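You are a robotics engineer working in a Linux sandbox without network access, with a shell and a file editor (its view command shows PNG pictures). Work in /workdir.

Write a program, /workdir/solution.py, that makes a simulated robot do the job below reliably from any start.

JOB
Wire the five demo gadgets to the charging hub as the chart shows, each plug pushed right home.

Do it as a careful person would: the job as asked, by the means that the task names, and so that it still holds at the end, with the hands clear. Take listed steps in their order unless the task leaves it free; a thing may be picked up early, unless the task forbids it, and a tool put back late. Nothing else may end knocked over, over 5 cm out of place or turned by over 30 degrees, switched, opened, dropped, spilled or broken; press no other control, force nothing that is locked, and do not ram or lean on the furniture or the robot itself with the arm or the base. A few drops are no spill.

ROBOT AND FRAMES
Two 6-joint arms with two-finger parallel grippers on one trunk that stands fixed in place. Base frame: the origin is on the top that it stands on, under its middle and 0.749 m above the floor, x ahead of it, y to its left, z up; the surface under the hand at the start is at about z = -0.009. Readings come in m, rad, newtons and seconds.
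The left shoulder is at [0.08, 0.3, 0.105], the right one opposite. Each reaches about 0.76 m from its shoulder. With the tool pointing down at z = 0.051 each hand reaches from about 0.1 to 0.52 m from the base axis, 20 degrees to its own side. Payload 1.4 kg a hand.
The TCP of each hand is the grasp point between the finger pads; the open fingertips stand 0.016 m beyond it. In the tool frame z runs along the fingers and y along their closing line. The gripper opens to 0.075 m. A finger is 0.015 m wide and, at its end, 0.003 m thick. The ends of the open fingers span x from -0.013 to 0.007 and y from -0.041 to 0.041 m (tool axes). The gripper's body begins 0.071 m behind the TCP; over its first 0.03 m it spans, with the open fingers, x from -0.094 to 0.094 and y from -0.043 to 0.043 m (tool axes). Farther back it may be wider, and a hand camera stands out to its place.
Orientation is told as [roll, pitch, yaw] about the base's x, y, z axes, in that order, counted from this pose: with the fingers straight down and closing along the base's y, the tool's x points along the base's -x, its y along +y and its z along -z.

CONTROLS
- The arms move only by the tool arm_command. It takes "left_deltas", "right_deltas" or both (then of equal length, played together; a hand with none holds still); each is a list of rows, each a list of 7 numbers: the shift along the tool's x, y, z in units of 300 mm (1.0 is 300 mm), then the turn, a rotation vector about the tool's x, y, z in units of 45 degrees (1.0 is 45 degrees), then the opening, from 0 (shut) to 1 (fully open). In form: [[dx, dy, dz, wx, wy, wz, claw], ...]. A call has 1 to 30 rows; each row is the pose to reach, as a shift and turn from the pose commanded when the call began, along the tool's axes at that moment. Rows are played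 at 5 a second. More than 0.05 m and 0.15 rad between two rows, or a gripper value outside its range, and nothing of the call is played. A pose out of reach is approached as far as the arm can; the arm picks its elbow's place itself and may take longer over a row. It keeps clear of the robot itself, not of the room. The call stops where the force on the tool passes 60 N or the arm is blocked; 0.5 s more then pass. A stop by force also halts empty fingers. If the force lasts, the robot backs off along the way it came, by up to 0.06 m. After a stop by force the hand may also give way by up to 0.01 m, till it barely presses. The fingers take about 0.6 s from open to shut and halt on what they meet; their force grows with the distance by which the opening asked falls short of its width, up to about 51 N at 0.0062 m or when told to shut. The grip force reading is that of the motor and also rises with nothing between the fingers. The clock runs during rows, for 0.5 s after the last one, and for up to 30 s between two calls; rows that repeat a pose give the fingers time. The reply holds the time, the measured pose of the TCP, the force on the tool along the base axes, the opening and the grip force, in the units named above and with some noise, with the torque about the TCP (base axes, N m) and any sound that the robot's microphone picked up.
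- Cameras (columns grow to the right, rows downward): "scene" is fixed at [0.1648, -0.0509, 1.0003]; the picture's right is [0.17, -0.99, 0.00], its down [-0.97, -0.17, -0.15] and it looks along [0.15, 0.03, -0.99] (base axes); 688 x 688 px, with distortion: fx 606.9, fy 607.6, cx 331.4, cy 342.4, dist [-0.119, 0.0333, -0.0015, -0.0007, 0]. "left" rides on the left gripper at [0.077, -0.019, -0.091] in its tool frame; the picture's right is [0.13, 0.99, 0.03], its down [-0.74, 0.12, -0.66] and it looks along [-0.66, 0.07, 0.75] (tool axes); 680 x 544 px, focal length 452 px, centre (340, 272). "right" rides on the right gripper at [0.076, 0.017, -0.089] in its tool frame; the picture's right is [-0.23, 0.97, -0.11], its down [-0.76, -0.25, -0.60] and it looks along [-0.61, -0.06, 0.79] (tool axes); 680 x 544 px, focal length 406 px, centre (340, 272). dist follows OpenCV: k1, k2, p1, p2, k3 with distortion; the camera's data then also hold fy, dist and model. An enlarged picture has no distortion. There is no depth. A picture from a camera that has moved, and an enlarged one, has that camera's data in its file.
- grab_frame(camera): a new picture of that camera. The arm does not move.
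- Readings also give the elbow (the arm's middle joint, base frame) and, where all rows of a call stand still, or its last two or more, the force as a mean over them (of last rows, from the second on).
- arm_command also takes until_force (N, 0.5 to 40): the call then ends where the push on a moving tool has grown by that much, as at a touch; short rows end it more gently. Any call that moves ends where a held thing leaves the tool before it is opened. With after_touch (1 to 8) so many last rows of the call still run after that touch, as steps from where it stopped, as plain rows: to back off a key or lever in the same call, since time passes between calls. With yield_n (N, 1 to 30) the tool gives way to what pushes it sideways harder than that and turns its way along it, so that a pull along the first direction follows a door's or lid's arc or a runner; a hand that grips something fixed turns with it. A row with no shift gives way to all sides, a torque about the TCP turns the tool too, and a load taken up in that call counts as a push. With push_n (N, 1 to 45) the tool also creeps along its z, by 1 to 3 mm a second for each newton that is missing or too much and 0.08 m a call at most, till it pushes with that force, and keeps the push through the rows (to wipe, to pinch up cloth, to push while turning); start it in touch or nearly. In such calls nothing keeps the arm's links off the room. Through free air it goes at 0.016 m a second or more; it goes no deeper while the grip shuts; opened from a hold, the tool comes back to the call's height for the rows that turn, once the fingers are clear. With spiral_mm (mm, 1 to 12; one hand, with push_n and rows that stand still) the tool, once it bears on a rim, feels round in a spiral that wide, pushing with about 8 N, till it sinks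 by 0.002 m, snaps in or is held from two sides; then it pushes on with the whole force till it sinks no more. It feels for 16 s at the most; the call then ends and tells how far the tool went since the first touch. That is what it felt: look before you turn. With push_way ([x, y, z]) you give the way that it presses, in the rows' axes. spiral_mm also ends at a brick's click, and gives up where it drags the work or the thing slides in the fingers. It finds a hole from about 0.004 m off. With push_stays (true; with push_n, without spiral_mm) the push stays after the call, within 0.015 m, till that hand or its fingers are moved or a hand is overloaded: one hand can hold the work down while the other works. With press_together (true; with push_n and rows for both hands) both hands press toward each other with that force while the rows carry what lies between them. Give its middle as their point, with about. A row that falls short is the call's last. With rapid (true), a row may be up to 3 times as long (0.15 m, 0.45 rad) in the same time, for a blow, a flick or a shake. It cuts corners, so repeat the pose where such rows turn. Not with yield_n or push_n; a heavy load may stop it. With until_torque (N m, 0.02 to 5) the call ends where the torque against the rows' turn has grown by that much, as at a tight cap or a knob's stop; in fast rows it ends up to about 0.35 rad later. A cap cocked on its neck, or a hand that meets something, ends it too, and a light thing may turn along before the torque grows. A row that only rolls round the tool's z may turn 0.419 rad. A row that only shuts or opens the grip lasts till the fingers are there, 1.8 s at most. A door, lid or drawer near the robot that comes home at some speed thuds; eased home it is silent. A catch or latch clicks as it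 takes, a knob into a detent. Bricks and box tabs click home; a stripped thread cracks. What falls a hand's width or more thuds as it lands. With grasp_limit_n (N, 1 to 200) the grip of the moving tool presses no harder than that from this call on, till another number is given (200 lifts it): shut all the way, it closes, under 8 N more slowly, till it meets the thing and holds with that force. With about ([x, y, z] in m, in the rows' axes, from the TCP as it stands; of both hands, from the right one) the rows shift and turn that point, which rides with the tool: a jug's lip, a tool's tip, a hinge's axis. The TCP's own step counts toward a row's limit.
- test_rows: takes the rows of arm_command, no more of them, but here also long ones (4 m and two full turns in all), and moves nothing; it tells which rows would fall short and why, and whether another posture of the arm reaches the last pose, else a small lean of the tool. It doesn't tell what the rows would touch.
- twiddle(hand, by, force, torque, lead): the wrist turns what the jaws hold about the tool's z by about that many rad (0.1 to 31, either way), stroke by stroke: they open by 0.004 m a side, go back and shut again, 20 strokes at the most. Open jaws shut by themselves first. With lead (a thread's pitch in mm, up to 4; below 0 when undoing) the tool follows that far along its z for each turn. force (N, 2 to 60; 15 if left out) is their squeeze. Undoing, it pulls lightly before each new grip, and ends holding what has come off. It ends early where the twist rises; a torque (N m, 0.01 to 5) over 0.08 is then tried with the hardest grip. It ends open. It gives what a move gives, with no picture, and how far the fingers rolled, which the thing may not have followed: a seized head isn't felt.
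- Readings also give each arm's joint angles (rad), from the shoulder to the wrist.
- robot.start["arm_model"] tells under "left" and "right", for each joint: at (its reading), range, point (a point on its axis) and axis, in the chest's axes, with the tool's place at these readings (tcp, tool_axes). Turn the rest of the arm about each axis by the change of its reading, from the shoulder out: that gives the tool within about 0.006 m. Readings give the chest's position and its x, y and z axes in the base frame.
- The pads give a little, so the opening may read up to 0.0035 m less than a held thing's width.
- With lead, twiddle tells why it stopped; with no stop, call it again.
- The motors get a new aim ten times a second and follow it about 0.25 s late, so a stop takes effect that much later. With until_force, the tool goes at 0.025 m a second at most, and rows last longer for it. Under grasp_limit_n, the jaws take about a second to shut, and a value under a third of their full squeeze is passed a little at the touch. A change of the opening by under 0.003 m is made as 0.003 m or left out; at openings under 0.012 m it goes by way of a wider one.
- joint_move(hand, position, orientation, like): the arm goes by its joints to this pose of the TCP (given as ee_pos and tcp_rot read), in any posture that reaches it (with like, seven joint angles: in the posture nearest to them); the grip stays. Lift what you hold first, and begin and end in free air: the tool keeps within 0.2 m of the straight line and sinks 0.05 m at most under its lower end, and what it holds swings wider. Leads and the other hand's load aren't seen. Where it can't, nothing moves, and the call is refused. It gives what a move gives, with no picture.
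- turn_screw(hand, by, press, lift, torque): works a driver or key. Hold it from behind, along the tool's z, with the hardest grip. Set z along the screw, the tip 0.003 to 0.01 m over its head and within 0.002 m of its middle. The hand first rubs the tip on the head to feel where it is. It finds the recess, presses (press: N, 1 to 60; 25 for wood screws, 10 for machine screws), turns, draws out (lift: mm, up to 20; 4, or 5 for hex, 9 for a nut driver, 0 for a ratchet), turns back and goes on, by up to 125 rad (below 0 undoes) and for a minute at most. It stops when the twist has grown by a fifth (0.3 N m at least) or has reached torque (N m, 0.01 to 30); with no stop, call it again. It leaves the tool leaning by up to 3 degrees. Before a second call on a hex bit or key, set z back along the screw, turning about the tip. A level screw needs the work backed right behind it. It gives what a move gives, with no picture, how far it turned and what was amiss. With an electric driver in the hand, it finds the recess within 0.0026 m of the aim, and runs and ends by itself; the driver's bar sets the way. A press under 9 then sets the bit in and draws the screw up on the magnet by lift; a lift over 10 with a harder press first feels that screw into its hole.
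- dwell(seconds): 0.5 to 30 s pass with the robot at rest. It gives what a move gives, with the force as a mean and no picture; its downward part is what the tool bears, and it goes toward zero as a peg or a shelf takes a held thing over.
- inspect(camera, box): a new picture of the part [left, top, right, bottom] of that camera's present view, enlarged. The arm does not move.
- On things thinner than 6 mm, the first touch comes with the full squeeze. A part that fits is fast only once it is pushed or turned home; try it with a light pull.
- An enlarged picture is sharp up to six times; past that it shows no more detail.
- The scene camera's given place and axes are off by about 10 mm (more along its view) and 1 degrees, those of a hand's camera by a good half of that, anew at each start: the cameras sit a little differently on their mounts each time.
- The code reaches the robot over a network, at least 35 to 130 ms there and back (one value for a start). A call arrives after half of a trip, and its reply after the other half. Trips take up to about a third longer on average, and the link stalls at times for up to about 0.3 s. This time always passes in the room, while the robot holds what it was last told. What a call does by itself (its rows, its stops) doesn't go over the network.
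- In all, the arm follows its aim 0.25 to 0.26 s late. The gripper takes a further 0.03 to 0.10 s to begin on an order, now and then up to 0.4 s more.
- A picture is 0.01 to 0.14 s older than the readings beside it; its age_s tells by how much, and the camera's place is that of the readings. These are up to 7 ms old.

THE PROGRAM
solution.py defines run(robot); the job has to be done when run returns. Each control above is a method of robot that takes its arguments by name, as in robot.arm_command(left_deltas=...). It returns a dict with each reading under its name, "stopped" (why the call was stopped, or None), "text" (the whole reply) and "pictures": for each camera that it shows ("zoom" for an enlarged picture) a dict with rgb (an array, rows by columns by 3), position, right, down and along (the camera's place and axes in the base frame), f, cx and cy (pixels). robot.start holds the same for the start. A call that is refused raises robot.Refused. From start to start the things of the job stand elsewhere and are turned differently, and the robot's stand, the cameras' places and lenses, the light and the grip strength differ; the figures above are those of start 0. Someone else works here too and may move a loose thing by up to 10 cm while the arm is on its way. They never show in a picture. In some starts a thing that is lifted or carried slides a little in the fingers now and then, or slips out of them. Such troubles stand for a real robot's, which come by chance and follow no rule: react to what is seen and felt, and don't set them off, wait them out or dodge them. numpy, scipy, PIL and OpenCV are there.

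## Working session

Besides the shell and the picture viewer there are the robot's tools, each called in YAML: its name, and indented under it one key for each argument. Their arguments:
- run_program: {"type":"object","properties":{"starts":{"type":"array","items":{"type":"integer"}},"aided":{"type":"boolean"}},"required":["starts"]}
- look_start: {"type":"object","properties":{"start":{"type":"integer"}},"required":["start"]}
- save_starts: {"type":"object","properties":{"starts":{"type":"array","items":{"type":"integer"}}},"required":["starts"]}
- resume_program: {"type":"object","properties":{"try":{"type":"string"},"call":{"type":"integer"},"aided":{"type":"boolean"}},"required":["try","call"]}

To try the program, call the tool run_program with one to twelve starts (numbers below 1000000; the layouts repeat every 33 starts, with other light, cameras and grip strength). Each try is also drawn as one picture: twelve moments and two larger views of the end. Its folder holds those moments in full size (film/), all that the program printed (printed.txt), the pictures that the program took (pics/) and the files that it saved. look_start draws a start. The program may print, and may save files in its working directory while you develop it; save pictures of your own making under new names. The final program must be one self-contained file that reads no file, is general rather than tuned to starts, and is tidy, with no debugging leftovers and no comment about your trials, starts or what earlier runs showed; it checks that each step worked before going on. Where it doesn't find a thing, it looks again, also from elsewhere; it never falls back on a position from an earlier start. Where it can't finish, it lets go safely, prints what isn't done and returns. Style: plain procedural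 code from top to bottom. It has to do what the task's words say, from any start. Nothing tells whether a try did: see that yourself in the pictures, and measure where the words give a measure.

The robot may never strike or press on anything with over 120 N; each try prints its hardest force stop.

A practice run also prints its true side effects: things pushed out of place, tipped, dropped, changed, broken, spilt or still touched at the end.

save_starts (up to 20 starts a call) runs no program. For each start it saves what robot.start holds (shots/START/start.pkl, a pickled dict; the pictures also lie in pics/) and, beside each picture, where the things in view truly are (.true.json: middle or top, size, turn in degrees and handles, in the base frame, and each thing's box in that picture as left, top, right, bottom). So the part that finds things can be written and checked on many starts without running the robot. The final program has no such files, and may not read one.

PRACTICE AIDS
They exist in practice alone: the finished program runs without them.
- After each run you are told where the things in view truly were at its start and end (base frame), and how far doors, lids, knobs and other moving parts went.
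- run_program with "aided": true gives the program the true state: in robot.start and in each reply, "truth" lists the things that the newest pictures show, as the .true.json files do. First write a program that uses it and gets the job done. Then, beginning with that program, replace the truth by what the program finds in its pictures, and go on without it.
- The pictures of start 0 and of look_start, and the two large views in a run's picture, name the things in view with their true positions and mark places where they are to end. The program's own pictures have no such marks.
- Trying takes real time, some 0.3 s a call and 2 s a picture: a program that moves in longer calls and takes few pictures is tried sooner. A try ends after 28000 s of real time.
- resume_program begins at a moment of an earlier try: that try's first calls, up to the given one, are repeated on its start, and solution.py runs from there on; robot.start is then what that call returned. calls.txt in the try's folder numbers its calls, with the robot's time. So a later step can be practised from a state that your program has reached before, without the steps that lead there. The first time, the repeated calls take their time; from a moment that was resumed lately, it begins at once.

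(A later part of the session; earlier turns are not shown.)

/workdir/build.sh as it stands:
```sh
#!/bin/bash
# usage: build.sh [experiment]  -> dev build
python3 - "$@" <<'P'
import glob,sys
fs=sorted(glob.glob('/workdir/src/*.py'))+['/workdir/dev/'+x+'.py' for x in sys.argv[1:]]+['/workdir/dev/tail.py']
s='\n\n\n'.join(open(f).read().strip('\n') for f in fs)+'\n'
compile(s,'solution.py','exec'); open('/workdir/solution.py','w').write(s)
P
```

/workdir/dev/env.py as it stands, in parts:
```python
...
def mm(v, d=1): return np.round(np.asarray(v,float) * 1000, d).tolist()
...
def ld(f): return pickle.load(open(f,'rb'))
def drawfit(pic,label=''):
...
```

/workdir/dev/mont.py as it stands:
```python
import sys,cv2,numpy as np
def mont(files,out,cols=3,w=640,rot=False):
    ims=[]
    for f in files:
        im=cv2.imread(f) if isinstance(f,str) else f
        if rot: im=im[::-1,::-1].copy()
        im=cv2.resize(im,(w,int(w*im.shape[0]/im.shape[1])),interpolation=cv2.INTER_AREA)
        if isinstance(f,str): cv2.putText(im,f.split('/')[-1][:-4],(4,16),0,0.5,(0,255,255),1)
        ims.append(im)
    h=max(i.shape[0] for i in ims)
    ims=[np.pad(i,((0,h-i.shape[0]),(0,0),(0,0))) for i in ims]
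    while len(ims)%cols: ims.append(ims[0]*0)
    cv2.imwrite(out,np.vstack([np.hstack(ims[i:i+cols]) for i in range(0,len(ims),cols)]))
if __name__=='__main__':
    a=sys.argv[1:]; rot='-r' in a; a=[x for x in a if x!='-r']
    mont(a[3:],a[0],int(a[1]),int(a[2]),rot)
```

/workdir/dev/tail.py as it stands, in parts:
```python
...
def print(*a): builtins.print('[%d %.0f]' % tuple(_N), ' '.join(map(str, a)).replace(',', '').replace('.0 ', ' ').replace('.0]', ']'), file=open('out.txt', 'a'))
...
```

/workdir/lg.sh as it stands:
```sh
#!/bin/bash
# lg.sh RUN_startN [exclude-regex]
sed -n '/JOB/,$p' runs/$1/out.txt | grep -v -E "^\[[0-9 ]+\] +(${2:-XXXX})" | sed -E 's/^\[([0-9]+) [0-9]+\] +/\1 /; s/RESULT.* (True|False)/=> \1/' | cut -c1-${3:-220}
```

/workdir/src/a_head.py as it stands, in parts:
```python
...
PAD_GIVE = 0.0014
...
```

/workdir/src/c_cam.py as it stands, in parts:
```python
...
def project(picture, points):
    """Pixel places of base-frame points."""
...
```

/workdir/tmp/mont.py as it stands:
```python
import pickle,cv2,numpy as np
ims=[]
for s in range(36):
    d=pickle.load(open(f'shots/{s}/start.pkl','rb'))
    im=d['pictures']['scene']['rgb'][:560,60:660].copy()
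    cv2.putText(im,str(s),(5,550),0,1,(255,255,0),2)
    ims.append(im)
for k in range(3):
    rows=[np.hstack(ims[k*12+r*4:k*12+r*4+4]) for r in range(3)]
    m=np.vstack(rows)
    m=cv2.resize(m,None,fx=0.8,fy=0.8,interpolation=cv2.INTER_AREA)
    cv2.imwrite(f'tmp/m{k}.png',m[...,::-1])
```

View /workdir/tmp/m.png

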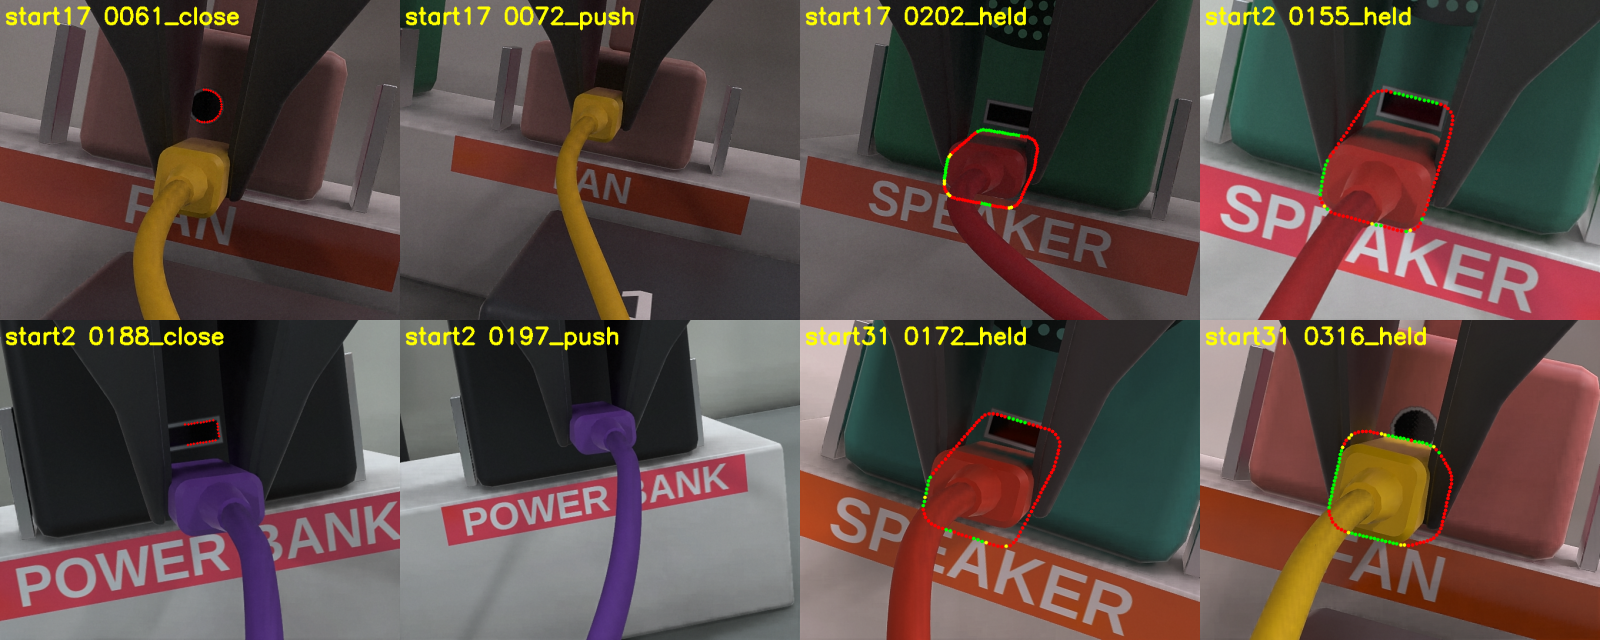

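```bash
cd /workdir && python3 - <<'E'
exec(open('/workdir/dev/env.py').read())
print(cv2.imread('runs/027_start2/film/09_314s.png').shape)
mont(['runs/027_start2/film/09_314s.png','runs/027_start17/film/04_101s.png'],'/workdir/tmp/m.png',2,800)
E
```

```text
(400, 640, 3)[ WARN:0@0.268] global loadsave.cpp:275 findDecoder imread_('runs/027_start17/film/04_101s.png'): can't open/read file: check file path/integrity
Traceback (most recent call last):
  File "<stdin>", line 3, in <module>
  File "/workdir/dev/mont.py", line 7, in mont
    im=cv2.resize(im,(w,int(w*im.shape[0]/im.shape[1])),interpolation=cv2.INTER_AREA)
                              ^^^^^^^^
AttributeError: 'NoneType' object has no attribute 'shape'
```

View /workdir/tmp/m.png

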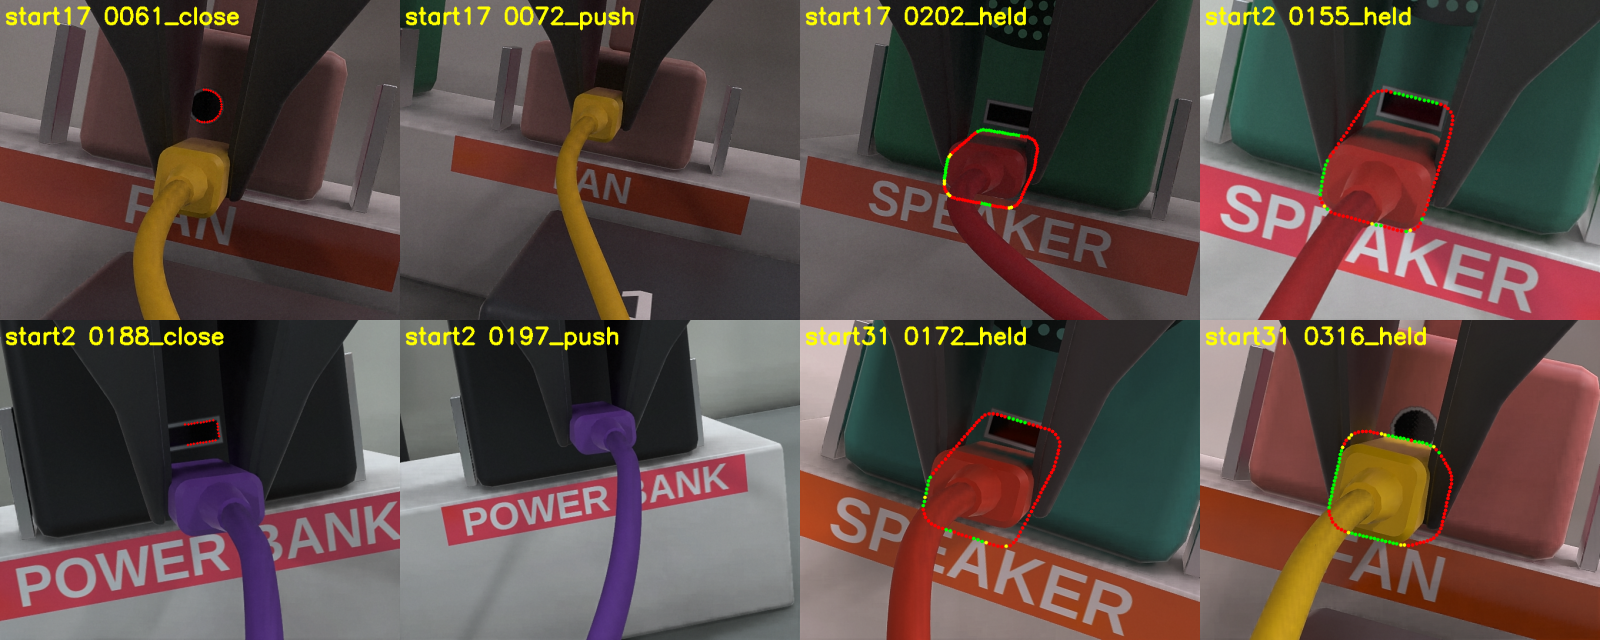

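```bash
cd /workdir && ls runs/027_start17/film | tr '\n' ' '; python3 - <<'E'
exec(open('/workdir/dev/env.py').read())
mont(['runs/027_start2/film/09_314s.png',glob.glob('runs/027_start17/film/06_*')[0]],'/workdir/tmp/m.png',2,800)
E
```

```text
00_0s.png 01_18s.png 02_49s.png 03_74s.png 04_99s.png 05_119s.png 06_153s.png 07_182s.png 08_229s.png 09_273s.png 10_345s.png 11_396s.png 
```

View /workdir/tmp/m.png

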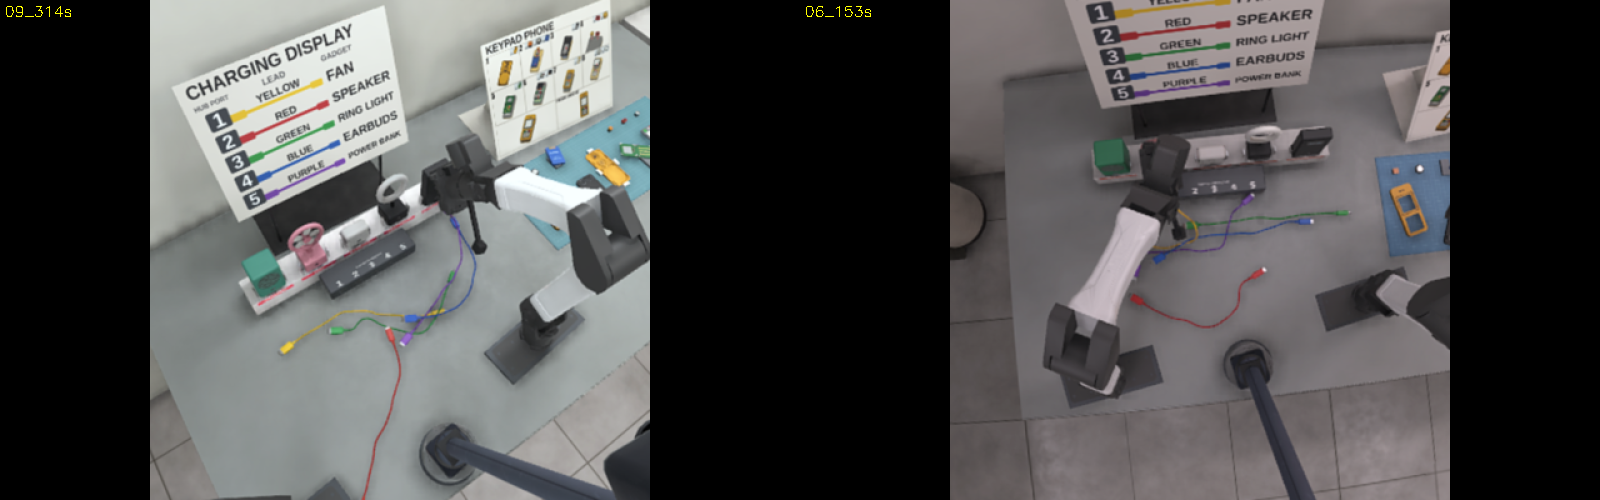

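```bash
cd /workdir && python3 - <<'E'
exec(open('/workdir/dev/env.py').read())
A=[]
for s in range(40):
    f=glob.glob(f'shots/{s}/pics/*scene.true.json')+glob.glob(f'shots/{s}/*scene*.true.json')
    T=json.load(open(f[0])); T=T if isinstance(T,list) else T.get('things') or list(T.values())[0]
    d={k:sorted({tuple(t['size']) for t in T if k+' plug' in t['name']}) for k in ('large','small','round')}
    if s in (0,2,17,31,25,27): print(s,d)
    if s==0: print([t for t in T if 'round' in t['name']][0])
    A.append([np.mean(d[k],0) for k in d])
A=np.array(A); print(mm(A.mean(0))); print(mm(A.min(0))); print(mm(A.max(0)))
E
grep -h tips runs/027_*/out.txt runs/024_*/out.txt
```

```text
0 {'large': [(0.015, 0.008, 0.043)], 'small': [(0.013, 0.008, 0.044)], 'round': [(0.011, 0.011, 0.048)]}
{'name': 'yellow round plug', 'centre': [0.333, -0.146, -0.003], 'size': [0.011, 0.011, 0.048], 'yaw': 174.0, 'tilt': 90, 'foot_top_z': [-0.009, 0.002], 'box': [395, 342, 423, 353]}
2 {'large': [(0.015, 0.008, 0.043)], 'small': [(0.013, 0.008, 0.044)], 'round': [(0.011, 0.011, 0.045)]}
17 {'large': [(0.016, 0.008, 0.045)], 'small': [(0.013, 0.008, 0.044)], 'round': [(0.01, 0.01, 0.044)]}
25 {'large': [(0.015, 0.008, 0.042)], 'small': [(0.013, 0.008, 0.044)], 'round': [(0.012, 0.012, 0.05)]}
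27 {'large': [(0.015, 0.008, 0.043)], 'small': [(0.013, 0.008, 0.044)], 'round': [(0.011, 0.011, 0.045)]}
31 {'large': [(0.016, 0.008, 0.044)], 'small': [(0.013, 0.008, 0.044)], 'round': [(0.012, 0.012, 0.049)]}
[[15.6, 8.0, 43.8], [13.0, 8.0, 44.0], [11.3, 11.3, 47.2]]
[[15.0, 8.0, 42.0], [13.0, 8.0, 44.0], [10.0, 10.0, 43.0]]
[[16.0, 8.0, 46.0], [13.0, 8.0, 44.0], [12.0, 12.0, 50.0]]
[11 15] tips [[2.5 19.4 13.1] [2.5 -21.6 12.6]] 1.037 [2.9 0.7 -3.1]
[23 33] tips [[2.5 -22 13.1] [2.5 18.9 14]] 1.0395 [3 2.2 -4]
[11 15] tips [[2.5 22 19.5] [2.5 -26.8 20.1]] 0.8674 [-9.5 3.8 8.2]
[23 34] tips [[2.5 -19.7 6.8] [2.5 19.4 7.1]] 1.0837 [6.1 1.6 -1.4]
[11 15] tips [[2.5 23.5 12.3] [2.5 -19.6 12.6]] 0.986 [-1.1 -1.7 2.6]
[23 33] tips [[2.5 -20.2 18.3] [2.5 20 17.9]] 1.0579 [4.5 1.3 -10.8]
[11 15] tips [[2.5 19.3 13.1] [2.5 -21.7 12.6]] 1.0375 [3 0.7 -3.2]
[23 33] tips [[2.5 -21.9 13.1] [2.5 18.9 13.8]] 1.0402 [3 2.2 -4]
[11 15] tips [[2.5 22.1 19.5] [2.5 -26.8 20.1]] 0.8671 [-9.5 3.7 8.2]
[23 34] tips [[2.5 -19.7 6.8] [2.5 19.4 7.1]] 1.0853 [6.2 1.6 -1.6]
[11 15] tips [[2.5 23.5 12.3] [2.5 -19.6 12.6]] 0.9854 [-1.2 -1.7 2.6]
[23 33] tips [[2.5 -20.2 18.3] [2.5 20 17.9]] 1.0575 [4.4 1.3 -10.8]
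```

```bash
cd /workdir
python3 - <<'E'
exec(open('/workdir/dev/env.py').read())
ims=[]
for run,f in (('027_start31','0222_spot'),('027_start31','0230_spot'),('027_start17','0238_refit')):
    d=ld(f'/workdir/runs/{run}/{f}.pkl'); pic=d[0]
    im=drawfit(pic,run[4:]+' '+f); c=np.array(pic['rgb'].shape[1::-1])-project(pic,d[3][0]); cv2.circle(im,tuple(c.astype(int).tolist()),12,(255,255,0),3); ims.append(im)
mont(ims,'/workdir/tmp/m.png',3,500)
E
cat src/d_scene.py
```

```text
# ---------------------------------------------------------------- the table, seen from above

def hue_and_saturation(image):
    """Hue in degrees and saturation, with the colour cast of the grey things taken out."""
    image = image.astype(np.float32)
    some = image[::4, ::4].reshape(-1, 3)
    grey = some[(np.ptp(some, axis=1) < 0.27 * some.max(1)) & (some.max(1) > 30) & (some.max(1) < 250)]
    if len(grey):
        image = image / np.median(grey / grey.mean(1, keepdims=True), axis=0)
    hue, saturation, value = cv2.split(cv2.cvtColor(image, cv2.COLOR_RGB2HSV))
    return hue, saturation * value / (value + 12)


def colour_masks(image, hues, palest=0.2):
    """For each hue, how surely each pixel has it (0 to 1)."""
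    hue, saturation = hue_and_saturation(image)
    vivid = np.clip(saturation / palest - 1, 0, 1)
    return np.array([vivid * np.clip((26 - np.abs((hue - h + 180) % 360 - 180)) / 8, 0, 1) for h in hues], np.float32)


def find_hub(tiles):
    """The rig's frame, from the five white digits on the dark hub.

    Its origin is on the table under the middle port; its axes run into the ports, to the left and up.
    """
    points = grid(UP * 0.03, np.eye(3)[0], np.arange(0.55, 0.22, -MM), np.eye(3)[1], np.arange(0.4, -0.4, -MM))
    grey = mosaic(tiles, points).min(2)
    level = np.median(grey[grey > 0])
    ground = cv2.morphologyEx(cv2.GaussianBlur(grey, (0, 0), 1), cv2.MORPH_OPEN, np.ones((13, 13)))
    marks = cv2.GaussianBlur(np.maximum(grey - ground, 0), (0, 0), 3) / level
    around = (cv2.blur(grey, (27, 27)) * 729 - cv2.blur(grey, (17, 17)) * 289) / 440
    peaks = (marks == cv2.dilate(marks, np.ones((15, 15)))) & (marks > 0.1) & (around < 0.95 * level)
    spots, strength = points[peaks][:, :2], marks[peaks]
    best, row = 0, None
    for a in spots:
        for b in spots:
            for steps, first in ((4, 0), (3, 0), (3, -1)):
                step = (b - a) / steps
                if not (0.035 < np.hypot(*step) < 0.049 and -step[1] > 0.85 * np.hypot(*step)):
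                    continue
                apart = np.linalg.norm((a + np.outer(np.arange(5) + first, step))[:, None] - spots, axis=2)
                nearest, found = apart.argmin(1), apart.min(1) < 0.0035
                score = strength[nearest] @ found
                if found.sum() >= 4 and score > best:
                    best, row = score, (np.arange(-2, 3)[found], spots[nearest][found])
    if row is None:
        return None
    step, centre = np.polyfit(*row, 1)
    heading = np.arctan2(step[0], -step[1])
    axes = turn(UP * heading)
    return {"origin": np.r_[centre, -0.004] - 0.013 * axes[:, 0], "axes": axes, "heading": heading,
            "pitch": np.hypot(*step)}


def table_cells(points):
    """Places of points in the table map, as (column, row)."""
    return (TABLE_MAP[0, 0] - points)[..., 1::-1] / MM


def read_map(layer, points):
    cells = table_cells(points)
    return ndimage.map_coordinates(layer, [cells[..., 1], cells[..., 0]], order=1)


def patch(centre, heading, along, across):
    """Points of a level rectangle; along and across are given in mm."""
    axes = turn(UP * heading)
    return grid(centre, axes[:, 0], np.asarray(along) * MM, axes[:, 1], np.asarray(across) * MM)


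def plug_template():
    """Weights that favour a plug's body with the cord behind it and nothing of its colour round it."""
    along, across = np.mgrid[-32:21, -14:15]
    across = np.abs(across)
    parts = [((np.abs(along) <= 11) & (across <= 5), 1.0), ((along < -13) & (across <= 1), 0.6),
             ((along > 14) & (across <= 7), -0.6), ((along < -15) & (across >= 5) & (across <= 8), -0.5),
             ((np.abs(along) <= 11) & (across >= 10), -0.4)]
    return sum(weight * part / part.sum() for part, weight in parts).astype(np.float32)


def match_plug(layer, spot):
    """Score, middle and heading of the plug that best explains the colour round a spot."""
    template, best = plug_template(), (-1, None, None)
    for heading in np.arange(0, 360, 5) * DEG:
        points = patch(spot, heading, np.arange(-40, 29), np.arange(-20, 21))
        scores = cv2.matchTemplate(sample(layer, table_cells(points)), template, cv2.TM_CCORR)
        row, column = np.unravel_index(scores.argmax(), scores.shape)
        if scores[row, column] > best[0]:
            best = scores[row, column], points[row + 32, column + 14], heading
    return best


def measure_plug(own, centre, heading):
    """Middle, heading and width of a plug from the two flanks of its body."""
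    along, across = np.arange(-8, 9), np.arange(-11, 11.1, 0.5)
    for _ in range(2):
        cover = read_map(own, patch(centre, heading, along, across)) > 0.5
        widths = cover.sum(1)
        full = widths >= np.percentile(widths, 70) - 2
        middles = cover @ across / np.maximum(widths, 1)
        slope = np.polyfit(along[full], middles[full], 1)[0] if np.ptp(along[full]) > 10 else 0.0
        centre = patch(centre, heading, [0], [np.median(middles[full] - slope * along[full])])[0, 0]
        heading = wrap(heading + np.clip(slope, -0.15, 0.15))
    return centre, heading, widths[full].mean() * 0.5 * MM


def trace_cord(own, others, start, heading):
    """Points 5 mm apart along a cord, and how many of them show its colour alone."""
    points, seen, hidden = [start], 0, 0
    turns = np.arange(-45, 46, 5) * DEG
    while len(points) < 50 and hidden < 8:
        ways = np.column_stack([np.cos(heading + turns), np.sin(heading + turns), 0 * turns])
        probes = points[-1] + ways[:, None] * (np.arange(3, 12, 2) * MM)[:, None]
        shown, crossed = read_map(own, probes).mean(1), read_map(others, probes).mean(1)
        k = np.argmax(shown + 0.3 * crossed - 0.25 * turns ** 2)
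        heading += turns[k]
        points.append(points[-1] + 5 * MM * ways[k])
        hidden = 0 if shown[k] > 0.4 else hidden + (1 if crossed[k] > 0.3 else 3)
        seen += shown[k] > 0.4 and read_map(own, patch(points[-1], heading, [0], [-5, 5])).max() < 0.3
    return np.array(points), seen


def find_plugs(own, others, eye):
    """The plugs of one colour in the table map, the most convincing first."""
    smooth = cv2.GaussianBlur(own, (0, 0), 4)
    peaks = (smooth == cv2.dilate(smooth, np.ones((13, 13)))) & (smooth > 0.5)
    layer = cv2.GaussianBlur(own + 0.35 * others, (0, 0), 1.5)
    plugs = []
    for spot in TABLE_MAP[peaks][np.argsort(-smooth[peaks])[:16]]:
        score, centre, heading = match_plug(layer, spot)
        if score < 0.9:
            continue
        centre, heading, width = measure_plug(own, centre, heading)
        axes = turn(UP * heading)
        cord, seen = trace_cord(own, others, centre - 0.02 * axes[:, 0], heading + np.pi)
        slant = abs((eye - centre) @ axes[:, 1]) / (eye - centre)[2]
        if seen >= 6:
            plugs.append({"centre": centre, "heading": heading, "width": width - 0.005 * slant, "cord": cord,
                          "score": score + 0.01 * min(seen, 25)})
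    plugs.sort(key=lambda plug: -plug["score"])
    return [plug for k, plug in enumerate(plugs)
            if all(np.linalg.norm(plug["centre"] - other["centre"]) > 0.014 for other in plugs[:k])]


def lead_layers(tiles, rig, hues):
    """Table maps of the leads' colours, without the riser and without broad coloured things."""
    image = mosaic(tiles, TABLE_MAP)
    shares = 255 * image / (image.sum(2, keepdims=True) + 1)
    ground = cv2.medianBlur(shares.astype(np.uint8), 61)
    distinct = np.abs(shares - ground).sum(2) > 20
    in_front = (TABLE_MAP - rig["origin"]) @ rig["axes"][:, 0] < 0.06
    return colour_masks(image, hues) * (distinct & in_front)




def lead_hues(tiles, rig, printed):
    """The hues of the leads on the table that are nearest to those printed on the chart."""
    hue, saturation = hue_and_saturation(mosaic(tiles, TABLE_MAP))
    hues = []
    for shade, layer in zip(printed, lead_layers(tiles, rig, printed)):
        apart = (hue[(layer > 0) & (saturation > 0.4) & (np.abs(TABLE_MAP[..., 1]) < 0.28)] - shade + 180) % 360 - 180
        hues.append(shade + np.median(apart) if len(apart) > 100 else shade)
    return hues
```

View /workdir/tmp/m.png

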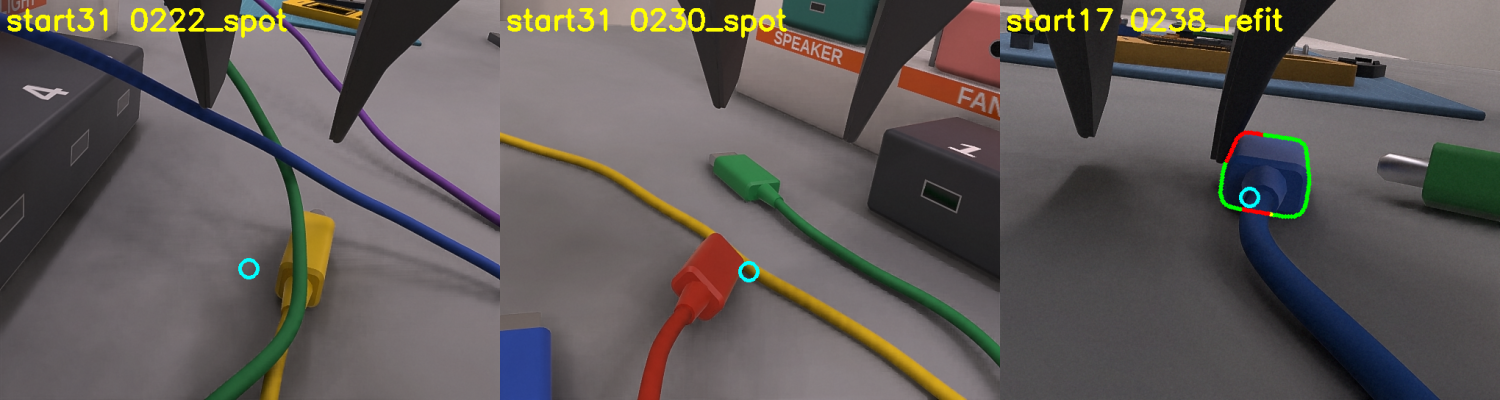

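```bash
cd /workdir && wc -l src/*.py dev/*.py build.sh lg.sh && cat src/a_head.py src/b_arm.py src/c_cam.py
```

```text
    85 src/a_head.py
   125 src/b_arm.py
    93 src/c_cam.py
   164 src/d_scene.py
   129 src/e_rig.py
   113 src/f_hand.py
    62 src/g_chart.py
   110 src/h_motion.py
   142 src/i_survey.py
   176 src/j_plan.py
   249 src/k_act.py
    38 src/l_run.py
    56 dev/base.py
    19 dev/e1.py
    27 dev/e10.py
    29 dev/e11.py
    18 dev/e12.py
    47 dev/e13.py
    25 dev/e14.py
    27 dev/e15.py
     7 dev/e16.py
    20 dev/e2.py
    19 dev/e3.py
    31 dev/e30.py
    22 dev/e31.py
    24 dev/e4.py
    15 dev/e5.py
    22 dev/e6.py
    10 dev/e7.py
    21 dev/e8.py
     8 dev/e9.py
    39 dev/env.py
    56 dev/kin.py
    66 dev/mock.py
    16 dev/mont.py
    24 dev/t1.py
    14 dev/t2.py
    16 dev/t3.py
    42 dev/tail.py
    31 dev/vis0.py
     8 build.sh
     3 lg.sh
  2248 total
"""Wire the demo gadgets to the charging hub as the chart shows."""
import cv2
import numpy as np
from scipy import ndimage, optimize
from scipy.spatial.transform import Rotation

MM = 0.001
DEG = np.pi / 180
UP = np.array([0.0, 0.0, 1.0])
FINGERS_DOWN = np.diag([-1.0, 1.0, -1.0])
FULL_OPENING = 0.075
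FINGER_HEEL = np.array([6.0, 0.0, 16.0]) * MM      # the fingertips' corner on the camera's side (tool axes)
FINGERTIP = np.array([2.5, 0.0, 13.6]) * MM        # where their outline ends in that camera's view
FINGERTIP_THICKNESS = 2.5 * MM
JOINT_STIFFNESS = np.array([80.0, 80.0, 80.0, 80.0, 10.0, 10.0, 10.0])     # N m / rad
USUAL_LAG = np.array([3.0, 0.0, 2.5]) * MM         # of a hand that moves ahead

# Usual proportions of the plugs and their sockets; the scale of each kind is measured in the grip.
# A plug's sizes: its body's length, width, height and edge radius, and the length of its metal.
PLUG_SIZE = {"large": np.array([26.3, 16.0, 8.07, 2.38, 8.6]) * MM,
             "small": np.array([27.05, 13.0, 8.25, 2.39, 6.6]) * MM,
             "round": np.array([26.8, 11.0, 10.95, 2.5, 9.1]) * MM}
SOCKET_SIZE = {"large": np.array([12.76, 5.5]) * MM, "small": np.array([9.5, 3.7]) * MM,
               "round": np.array([6.7, 6.7]) * MM}
PORT_PITCH = 0.043
PORT_HEIGHT = 0.019
HUB_HEIGHT = 0.036
GADGET_SOCKET = np.array([0.066, 0.105, 0.065])    # behind the hub's face, from one to the next, over the table
LABEL = np.array([-0.008, 0.0, -0.022])            # a gadget's label, from its socket
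CHART = np.array([0.2, 0.0, 0.21])                 # where to look for the chart, from the hub
TABLE_MAP = np.moveaxis(np.mgrid[560:20:-1, 480:-480:-1, 2:3][..., 0], 0, -1) * MM
CARRY_HEIGHT = 0.095
HEEL_ON_PLUG = np.array([-7.0, 0.0, -4.5]) * MM    # where the fingers' heel belongs, from the middle of a plug's body
PLUGGING_TILTS = {True: ((36, 0), (29, 0.3), (42, 0.3)), False: ((43, 0),)}
FINGER_PLAY = 0.008
PAD_GIVE = 0.0014
SCALE_RANGE = {"large": 0.08, "small": 0.07, "round": 0.12}
CORD_REACH = 0.19
TRIAL_HEIGHTS = ((0,), (0, 0.9, -0.9), (0, 1.7, -1.7))     # mm over the socket as seen, after each sighting
SWAYS = (0.5, 1, 0.3, -0.5, -1, -0.3, 1, 2, 0.6, -1, -2, -0.6, 0)      # N
MOST_TURNS = 7

# The hand as balls (tool x, y, z and radius), and what it has to keep out of as boxes (lowest and highest corner).
FINGER_BALLS = np.array([[5, 1.5, 15, 2], [-6, 1.5, 15, 2], [3, 3, 2, 3], [-18, 3, 2, 3], [2, 4, -10, 4],
                         [-28, 4, -10, 4], [0, 6, -24, 7], [-40, 6, -24, 7], [-3, 9, -38, 9], [-53, 9, -38, 9],
                         [-6, 13, -58, 13], [-80, 13, -58, 13]]) * MM
HAND_BALLS = np.array([[x, y, -88, 18] for x in (-78, -44, -10) for y in (-28, 28)]
                      + [[30, 0, -100, 18], [60, 0, -105, 18], [-44, 0, -120, 40]]) * MM
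STAND_BOXES = [([-0.02, -0.02, -1], [0.02, 0.02, 1]), ([-0.045, -0.045, -1], [0.05, 0.045, 0.04]),    # camera pole
               ([-1, 0.19, -1], [0.105, 0.41, 0.02]), ([-1, 0.25, -1], [0.11, 0.35, 0.15]),           # own base
               ([-1, -0.41, -1], [0.105, -0.19, 0.02]), ([-1, -1, -1], [0.11, -0.22, 0.45])]          # other arm
RIG_BOXES = [([0.058, -0.27, -1], [1, 0.27, 0.05]), ([0.064, -0.25, -1], [1, 0.25, 0.19]),             # riser, gadgets
             ([0.16, -0.36, -1], [1, 0.36, 1])]                                                        # chart


# ---------------------------------------------------------------- geometry

def turn(vector):
    return Rotation.from_rotvec(vector).as_matrix()


def turn_vector(matrix):
    return Rotation.from_matrix(matrix).as_rotvec()


def wrap(angle):
    return (angle + np.pi) % (2 * np.pi) - np.pi


def unit(vector):
    return vector / np.linalg.norm(vector, axis=-1, keepdims=True)


def attitude(heading, tilt):
    """Tool axes with the fingers closing level and leaning ahead along the heading."""
    return turn(UP * heading) @ turn([0.0, -tilt, 0.0]) @ FINGERS_DOWN


def chain(first, second):
    """Product of two poses, each a place and a rotation."""
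    return first[0] + first[1] @ second[0], first[1] @ second[1]


def inverse(pose):
    return -pose[1].T @ pose[0], pose[1].T
# ---------------------------------------------------------------- arms

def make_arm(robot, name):
    """Link lengths, joint zeros and present state of one arm."""
    model = robot.start["arm_model"][name]
    chest = np.array(robot.start["chest position"])
    point, axis = np.array(model["point"]) + chest, np.array(model["axis"])
    tcp, axes = np.array(model["tcp"]) + chest, np.array(model["tool_axes"]).T
    wrist = point[6] + axis[6] * ((point[5] - point[6]) @ axis[6])
    arm = {
        "robot": robot, "name": name, "side": np.sign(point[0, 1]), "base": point[0] * [1, 1, 0],
        "shoulder": (np.linalg.norm((point[1] - point[0])[:2]), point[1, 2]),
        "links": np.linalg.norm(np.diff([point[1], point[3], point[4], wrist], axis=0), axis=1),
        "wrist": axes.T @ (wrist - tcp), "range": np.array(model["range"]), "zero": np.zeros(7),
        "sign": np.sign([axis[0, 2], -1, 0, -1, -1, axis[5, 0], axis[6, 2]]),
        "opening": FULL_OPENING, "heard": "", "lean": np.eye(3), "leans": [], "camera shift": np.zeros(3),
    }
    arm["zero"] = np.array(model["at"]) - joint_angles(arm, tcp, axes)
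    note_readings(arm, robot.start)
    arm["aim"] = arm["p"], arm["R"]
    arm["camera"] = moved(robot.start["pictures"][name], inverse(arm["aim"]))
    return arm


def note_readings(arm, reply):
    name = arm["name"]
    arm["p"] = np.array(reply[name + "_ee_pos"])
    arm["R"] = Rotation.from_euler("xyz", reply[name + "_tcp_rot"]).as_matrix() @ FINGERS_DOWN
    arm["gap"] = reply[name + "_gripper_width"]
    arm["force"] = np.array(reply[name + "_contact_force"])
    arm["t"] = reply["t"]
    arm["heard"] += " ".join(line for line in reply["text"].splitlines() if line.startswith("heard"))


def joint_angles(arm, p, R):
    """Joint angles for a tool pose, or None beyond the arm's length."""
    w = p + R @ arm["wrist"] - arm["base"]
    yaw = np.arctan2(w[1], w[0])
    c, s = np.cos(yaw), np.sin(yaw)
    L = np.array([[c, s, 0], [-s, c, 0], [0, 0, 1]]) @ R
    side, dip = np.arcsin(np.clip(L[1, 2], -1, 1)), np.arctan2(L[2, 2], L[0, 2])
    upper, fore, link = arm["links"]
    r = np.hypot(w[0], w[1]) - link * np.cos(dip) - arm["shoulder"][0]
    z = w[2] - link * np.sin(dip) - arm["shoulder"][1]
    cosine = (r * r + z * z - upper * upper - fore * fore) / (2 * upper * fore)
    if abs(cosine) > 1:
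        return None
    bend = -np.arccos(cosine)
    lift = np.arctan2(z, r) - np.arctan2(fore * np.sin(bend), upper + fore * cosine)
    ahead = np.array([-np.sin(dip), 0, np.cos(dip)])
    roll = np.arctan2(-ahead @ L[:, 1], -ahead @ L[:, 0])
    return arm["zero"] + arm["sign"] * np.array([yaw, lift, 0, bend, dip - lift - bend, side, roll])


def tool_pose(arm, q):
    yaw, lift, _, bend, nod, side, roll = (q - arm["zero"]) * arm["sign"]
    slopes = np.cumsum([lift, bend, nod])
    dip = slopes[2]
    wrist = [arm["shoulder"][0] + arm["links"] @ np.cos(slopes), 0, arm["shoulder"][1] + arm["links"] @ np.sin(slopes)]
    z = np.array([np.cos(side) * np.cos(dip), np.sin(side), np.cos(side) * np.sin(dip)])
    x = turn(-z * roll) @ [np.sin(dip), 0, -np.cos(dip)]
    R = turn(UP * yaw) @ np.column_stack([x, np.cross(z, x), z])
    return turn(UP * yaw) @ wrist + arm["base"] - R @ arm["wrist"], R


def joint_margin(arm, p, R):
    """Angle left to the nearest joint limit; negative out of reach."""
    q = joint_angles(arm, p, R)
    if q is None:
        return -1.0
    spare = np.minimum(q - arm["range"][:, 0], arm["range"][:, 1] - q)
    return min(spare[arm["sign"] != 0].min(), q[3] - arm["zero"][3] - 0.3)


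def play(arm, poses, opening=None):
    """Send the poses as rows. False if the robot stopped short."""
    if opening is not None:
        arm["opening"] = opening
    for first in range(0, len(poses), 30):
        p0, R0 = arm["aim"]
        part = poses[first:first + 30]
        rows = [np.r_[R0.T @ (p - p0) / 0.3, turn_vector(R0.T @ R) / (45 * DEG), arm["opening"] / FULL_OPENING].tolist()
                for p, R in part]
        if min(joint_margin(arm, *pose) for pose in part) < 0: print("OUT OF REACH", arm["name"], [round(joint_margin(arm, *pose), 2) for pose in part], part[-1])  # DEV
        reply = arm["robot"].arm_command(**{arm["name"] + "_deltas": rows})
        note_readings(arm, reply)
        if reply["stopped"]:
            print("STOPPED", reply["text"].splitlines()[-1][:90], mm(arm["p"], 0))  # DEV
            arm["aim"] = arm["p"], arm["R"]
            return False
        arm["aim"] = part[-1]
    return True


def line(start, end, step):
    """Poses along a straight line, at most one step apart."""
    (p0, R0), (p1, R1) = start, end
    w = turn_vector(R1 @ R0.T)
    count = int(max(np.linalg.norm(p1 - p0) / step, np.linalg.norm(w) / 0.13)) + 1
    return [(p0 + (p1 - p0) * k / count, turn(w * k / count) @ R0) for k in range(1, count + 1)]


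def move(arm, p, R=None, step=0.03, opening=None):
    return play(arm, line(arm["aim"], (p, arm["aim"][1] if R is None else R), step), opening)


def swing(arm, start, end, step):
    """Poses of a long move: the wrist turns joint by joint, the tool keeps as straight as the joints allow."""
    q0, q1 = joint_angles(arm, *start), joint_angles(arm, *end)
    if q0 is None or q1 is None:
        return line(start, end, step)
    parts = np.linspace(0, 1, 241)[1:]
    arc = [tool_pose(arm, q0 + (q1 - q0) * t) for t in parts]
    least = min(joint_margin(arm, *start), joint_margin(arm, *end), 0.06) - 0.02
    for straight in (1.0, 0.7, 0.4, 0.0):
        path = [(p + straight * (start[0] + (end[0] - start[0]) * t - p), R) for t, (p, R) in zip(parts, arc)]
        if all(joint_margin(arm, *pose) > least for pose in path[::12]):
            break
    poses = [start]
    for pose, (p, R) in zip(path, path[1:]):
        if np.linalg.norm(p - poses[-1][0]) > step or np.linalg.norm(R - poses[-1][1]) > 0.195:
            poses.append(pose)
    return poses[1:] + [end]


# ---------------------------------------------------------------- pictures

def project(picture, points):
    """Pixel places of base-frame points."""
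    v = np.asarray(points, float) - picture["position"]
    depth = np.maximum(v @ picture["along"], 1e-3)
    x, y = v @ picture["right"] / depth, v @ picture["down"] / depth
    if "dist" in picture:
        k1, k2, p1, p2, k3 = picture["dist"]
        r = x * x + y * y
        s = 1 + r * (k1 + r * (k2 + r * k3))
        x, y = x * s + 2 * p1 * x * y + p2 * (r + 2 * x * x), y * s + p1 * (r + 2 * y * y) + 2 * p2 * x * y
    return np.stack([picture["cx"] + picture["f"] * x, picture["cy"] + picture.get("fy", picture["f"]) * y], -1)


def rays(picture, pixels):
    """Directions through the pixels of a picture without distortion."""
    xy = (np.asarray(pixels, float) - [picture["cx"], picture["cy"]]) / picture["f"]
    return unit(picture["along"] + xy[..., :1] * picture["right"] + xy[..., 1:] * picture["down"])


def sample(image, pixels):
    pixels = pixels.astype(np.float32)
    return cv2.remap(image, pixels[..., 0], pixels[..., 1], cv2.INTER_LINEAR)


def grid(origin, row_axis, rows, column_axis, columns):
    """Points of a plane, laid out as the pixels of a picture."""
    return origin + rows[:, None, None] * row_axis + columns[None, :, None] * column_axis


def camera_axes(picture):
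    return np.column_stack([picture["right"], picture["down"], picture["along"]])


def moved(picture, pose):
    """The picture with its camera carried along by a pose."""
    position, axes = chain(pose, (picture["position"], camera_axes(picture)))
    return dict(picture, position=position, right=axes[:, 0], down=axes[:, 1], along=axes[:, 2])


def enlarge(robot, camera, view, centre, zoom):
    size = np.array(view["rgb"].shape[1::-1])
    corner = np.clip(centre - size / zoom / 2, 0, size - size / zoom)
    box = np.round(np.r_[corner, corner + size / zoom]).astype(int)
    return robot.inspect(camera=camera, box=box.tolist())["pictures"]["zoom"]


def look(arm, target=None, zoom=1):
    """A picture from the hand, with the hand's pose (p, R) and its camera's place both corrected."""
    robot, name, mount = arm["robot"], arm["name"], arm["camera"]
    correction = arm["lean"] @ arm["camera shift"], arm["lean"]
    if target is None:
        picture = robot.grab_frame(camera=name)["pictures"][name]
    else:
        view = moved(mount, chain((arm["p"], arm["R"]), correction))
        picture = enlarge(robot, name, view, project(view, target), zoom)
    tool = chain((picture["position"], camera_axes(picture)), inverse((mount["position"], camera_axes(mount))))
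    picture = moved(moved(picture, inverse(tool)), chain(tool, correction))
    return dict(picture, p=tool[0], R=tool[1] @ arm["lean"], gap=arm["gap"])


def take_tiles(robot, camera, view, points, pixel_size):
    """Enlarged pictures that together cover the points at about that size of pixel."""
    size = np.array(view["rgb"].shape[1::-1])
    points = points.reshape(-1, 3)
    zoom = np.clip(np.median((points - view["position"]) @ view["along"]) / view["f"] / pixel_size, 1.05, 6)
    left = project(view, points)
    left = left[((left > 0) & (left < size)).all(1)]
    span, tiles = 0.94 * size / zoom, []
    while len(left):
        top = left[:, 1].min()
        centre = np.array([left[left[:, 1] < top + span[1], 0].min(), top]) + span / 2
        tiles.append(enlarge(robot, camera, view, centre, zoom))
        left = left[(np.abs(left - centre) > span / 2 + 0.01).any(1)]
    return tiles


def mosaic(tiles, points):
    """Colours at a grid of points, from tiles brought to one exposure; 0 where none shows them."""
    image = np.zeros(points.shape, np.float32)
    covered = np.zeros(points.shape[:2], bool)
    for tile in tiles:
        pixels = project(tile, points)
        inside = ((pixels > 1) & (pixels < np.array(tile["rgb"].shape[1::-1]) - 2)).all(-1)
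        part = sample(tile["rgb"].astype(np.float32), pixels)
        if (inside & covered).sum() > 200:
            part *= image[inside & covered].mean(0) / part[inside & covered].mean(0)
        image[inside & ~covered] = part[inside & ~covered]
        covered |= inside
    return image
```

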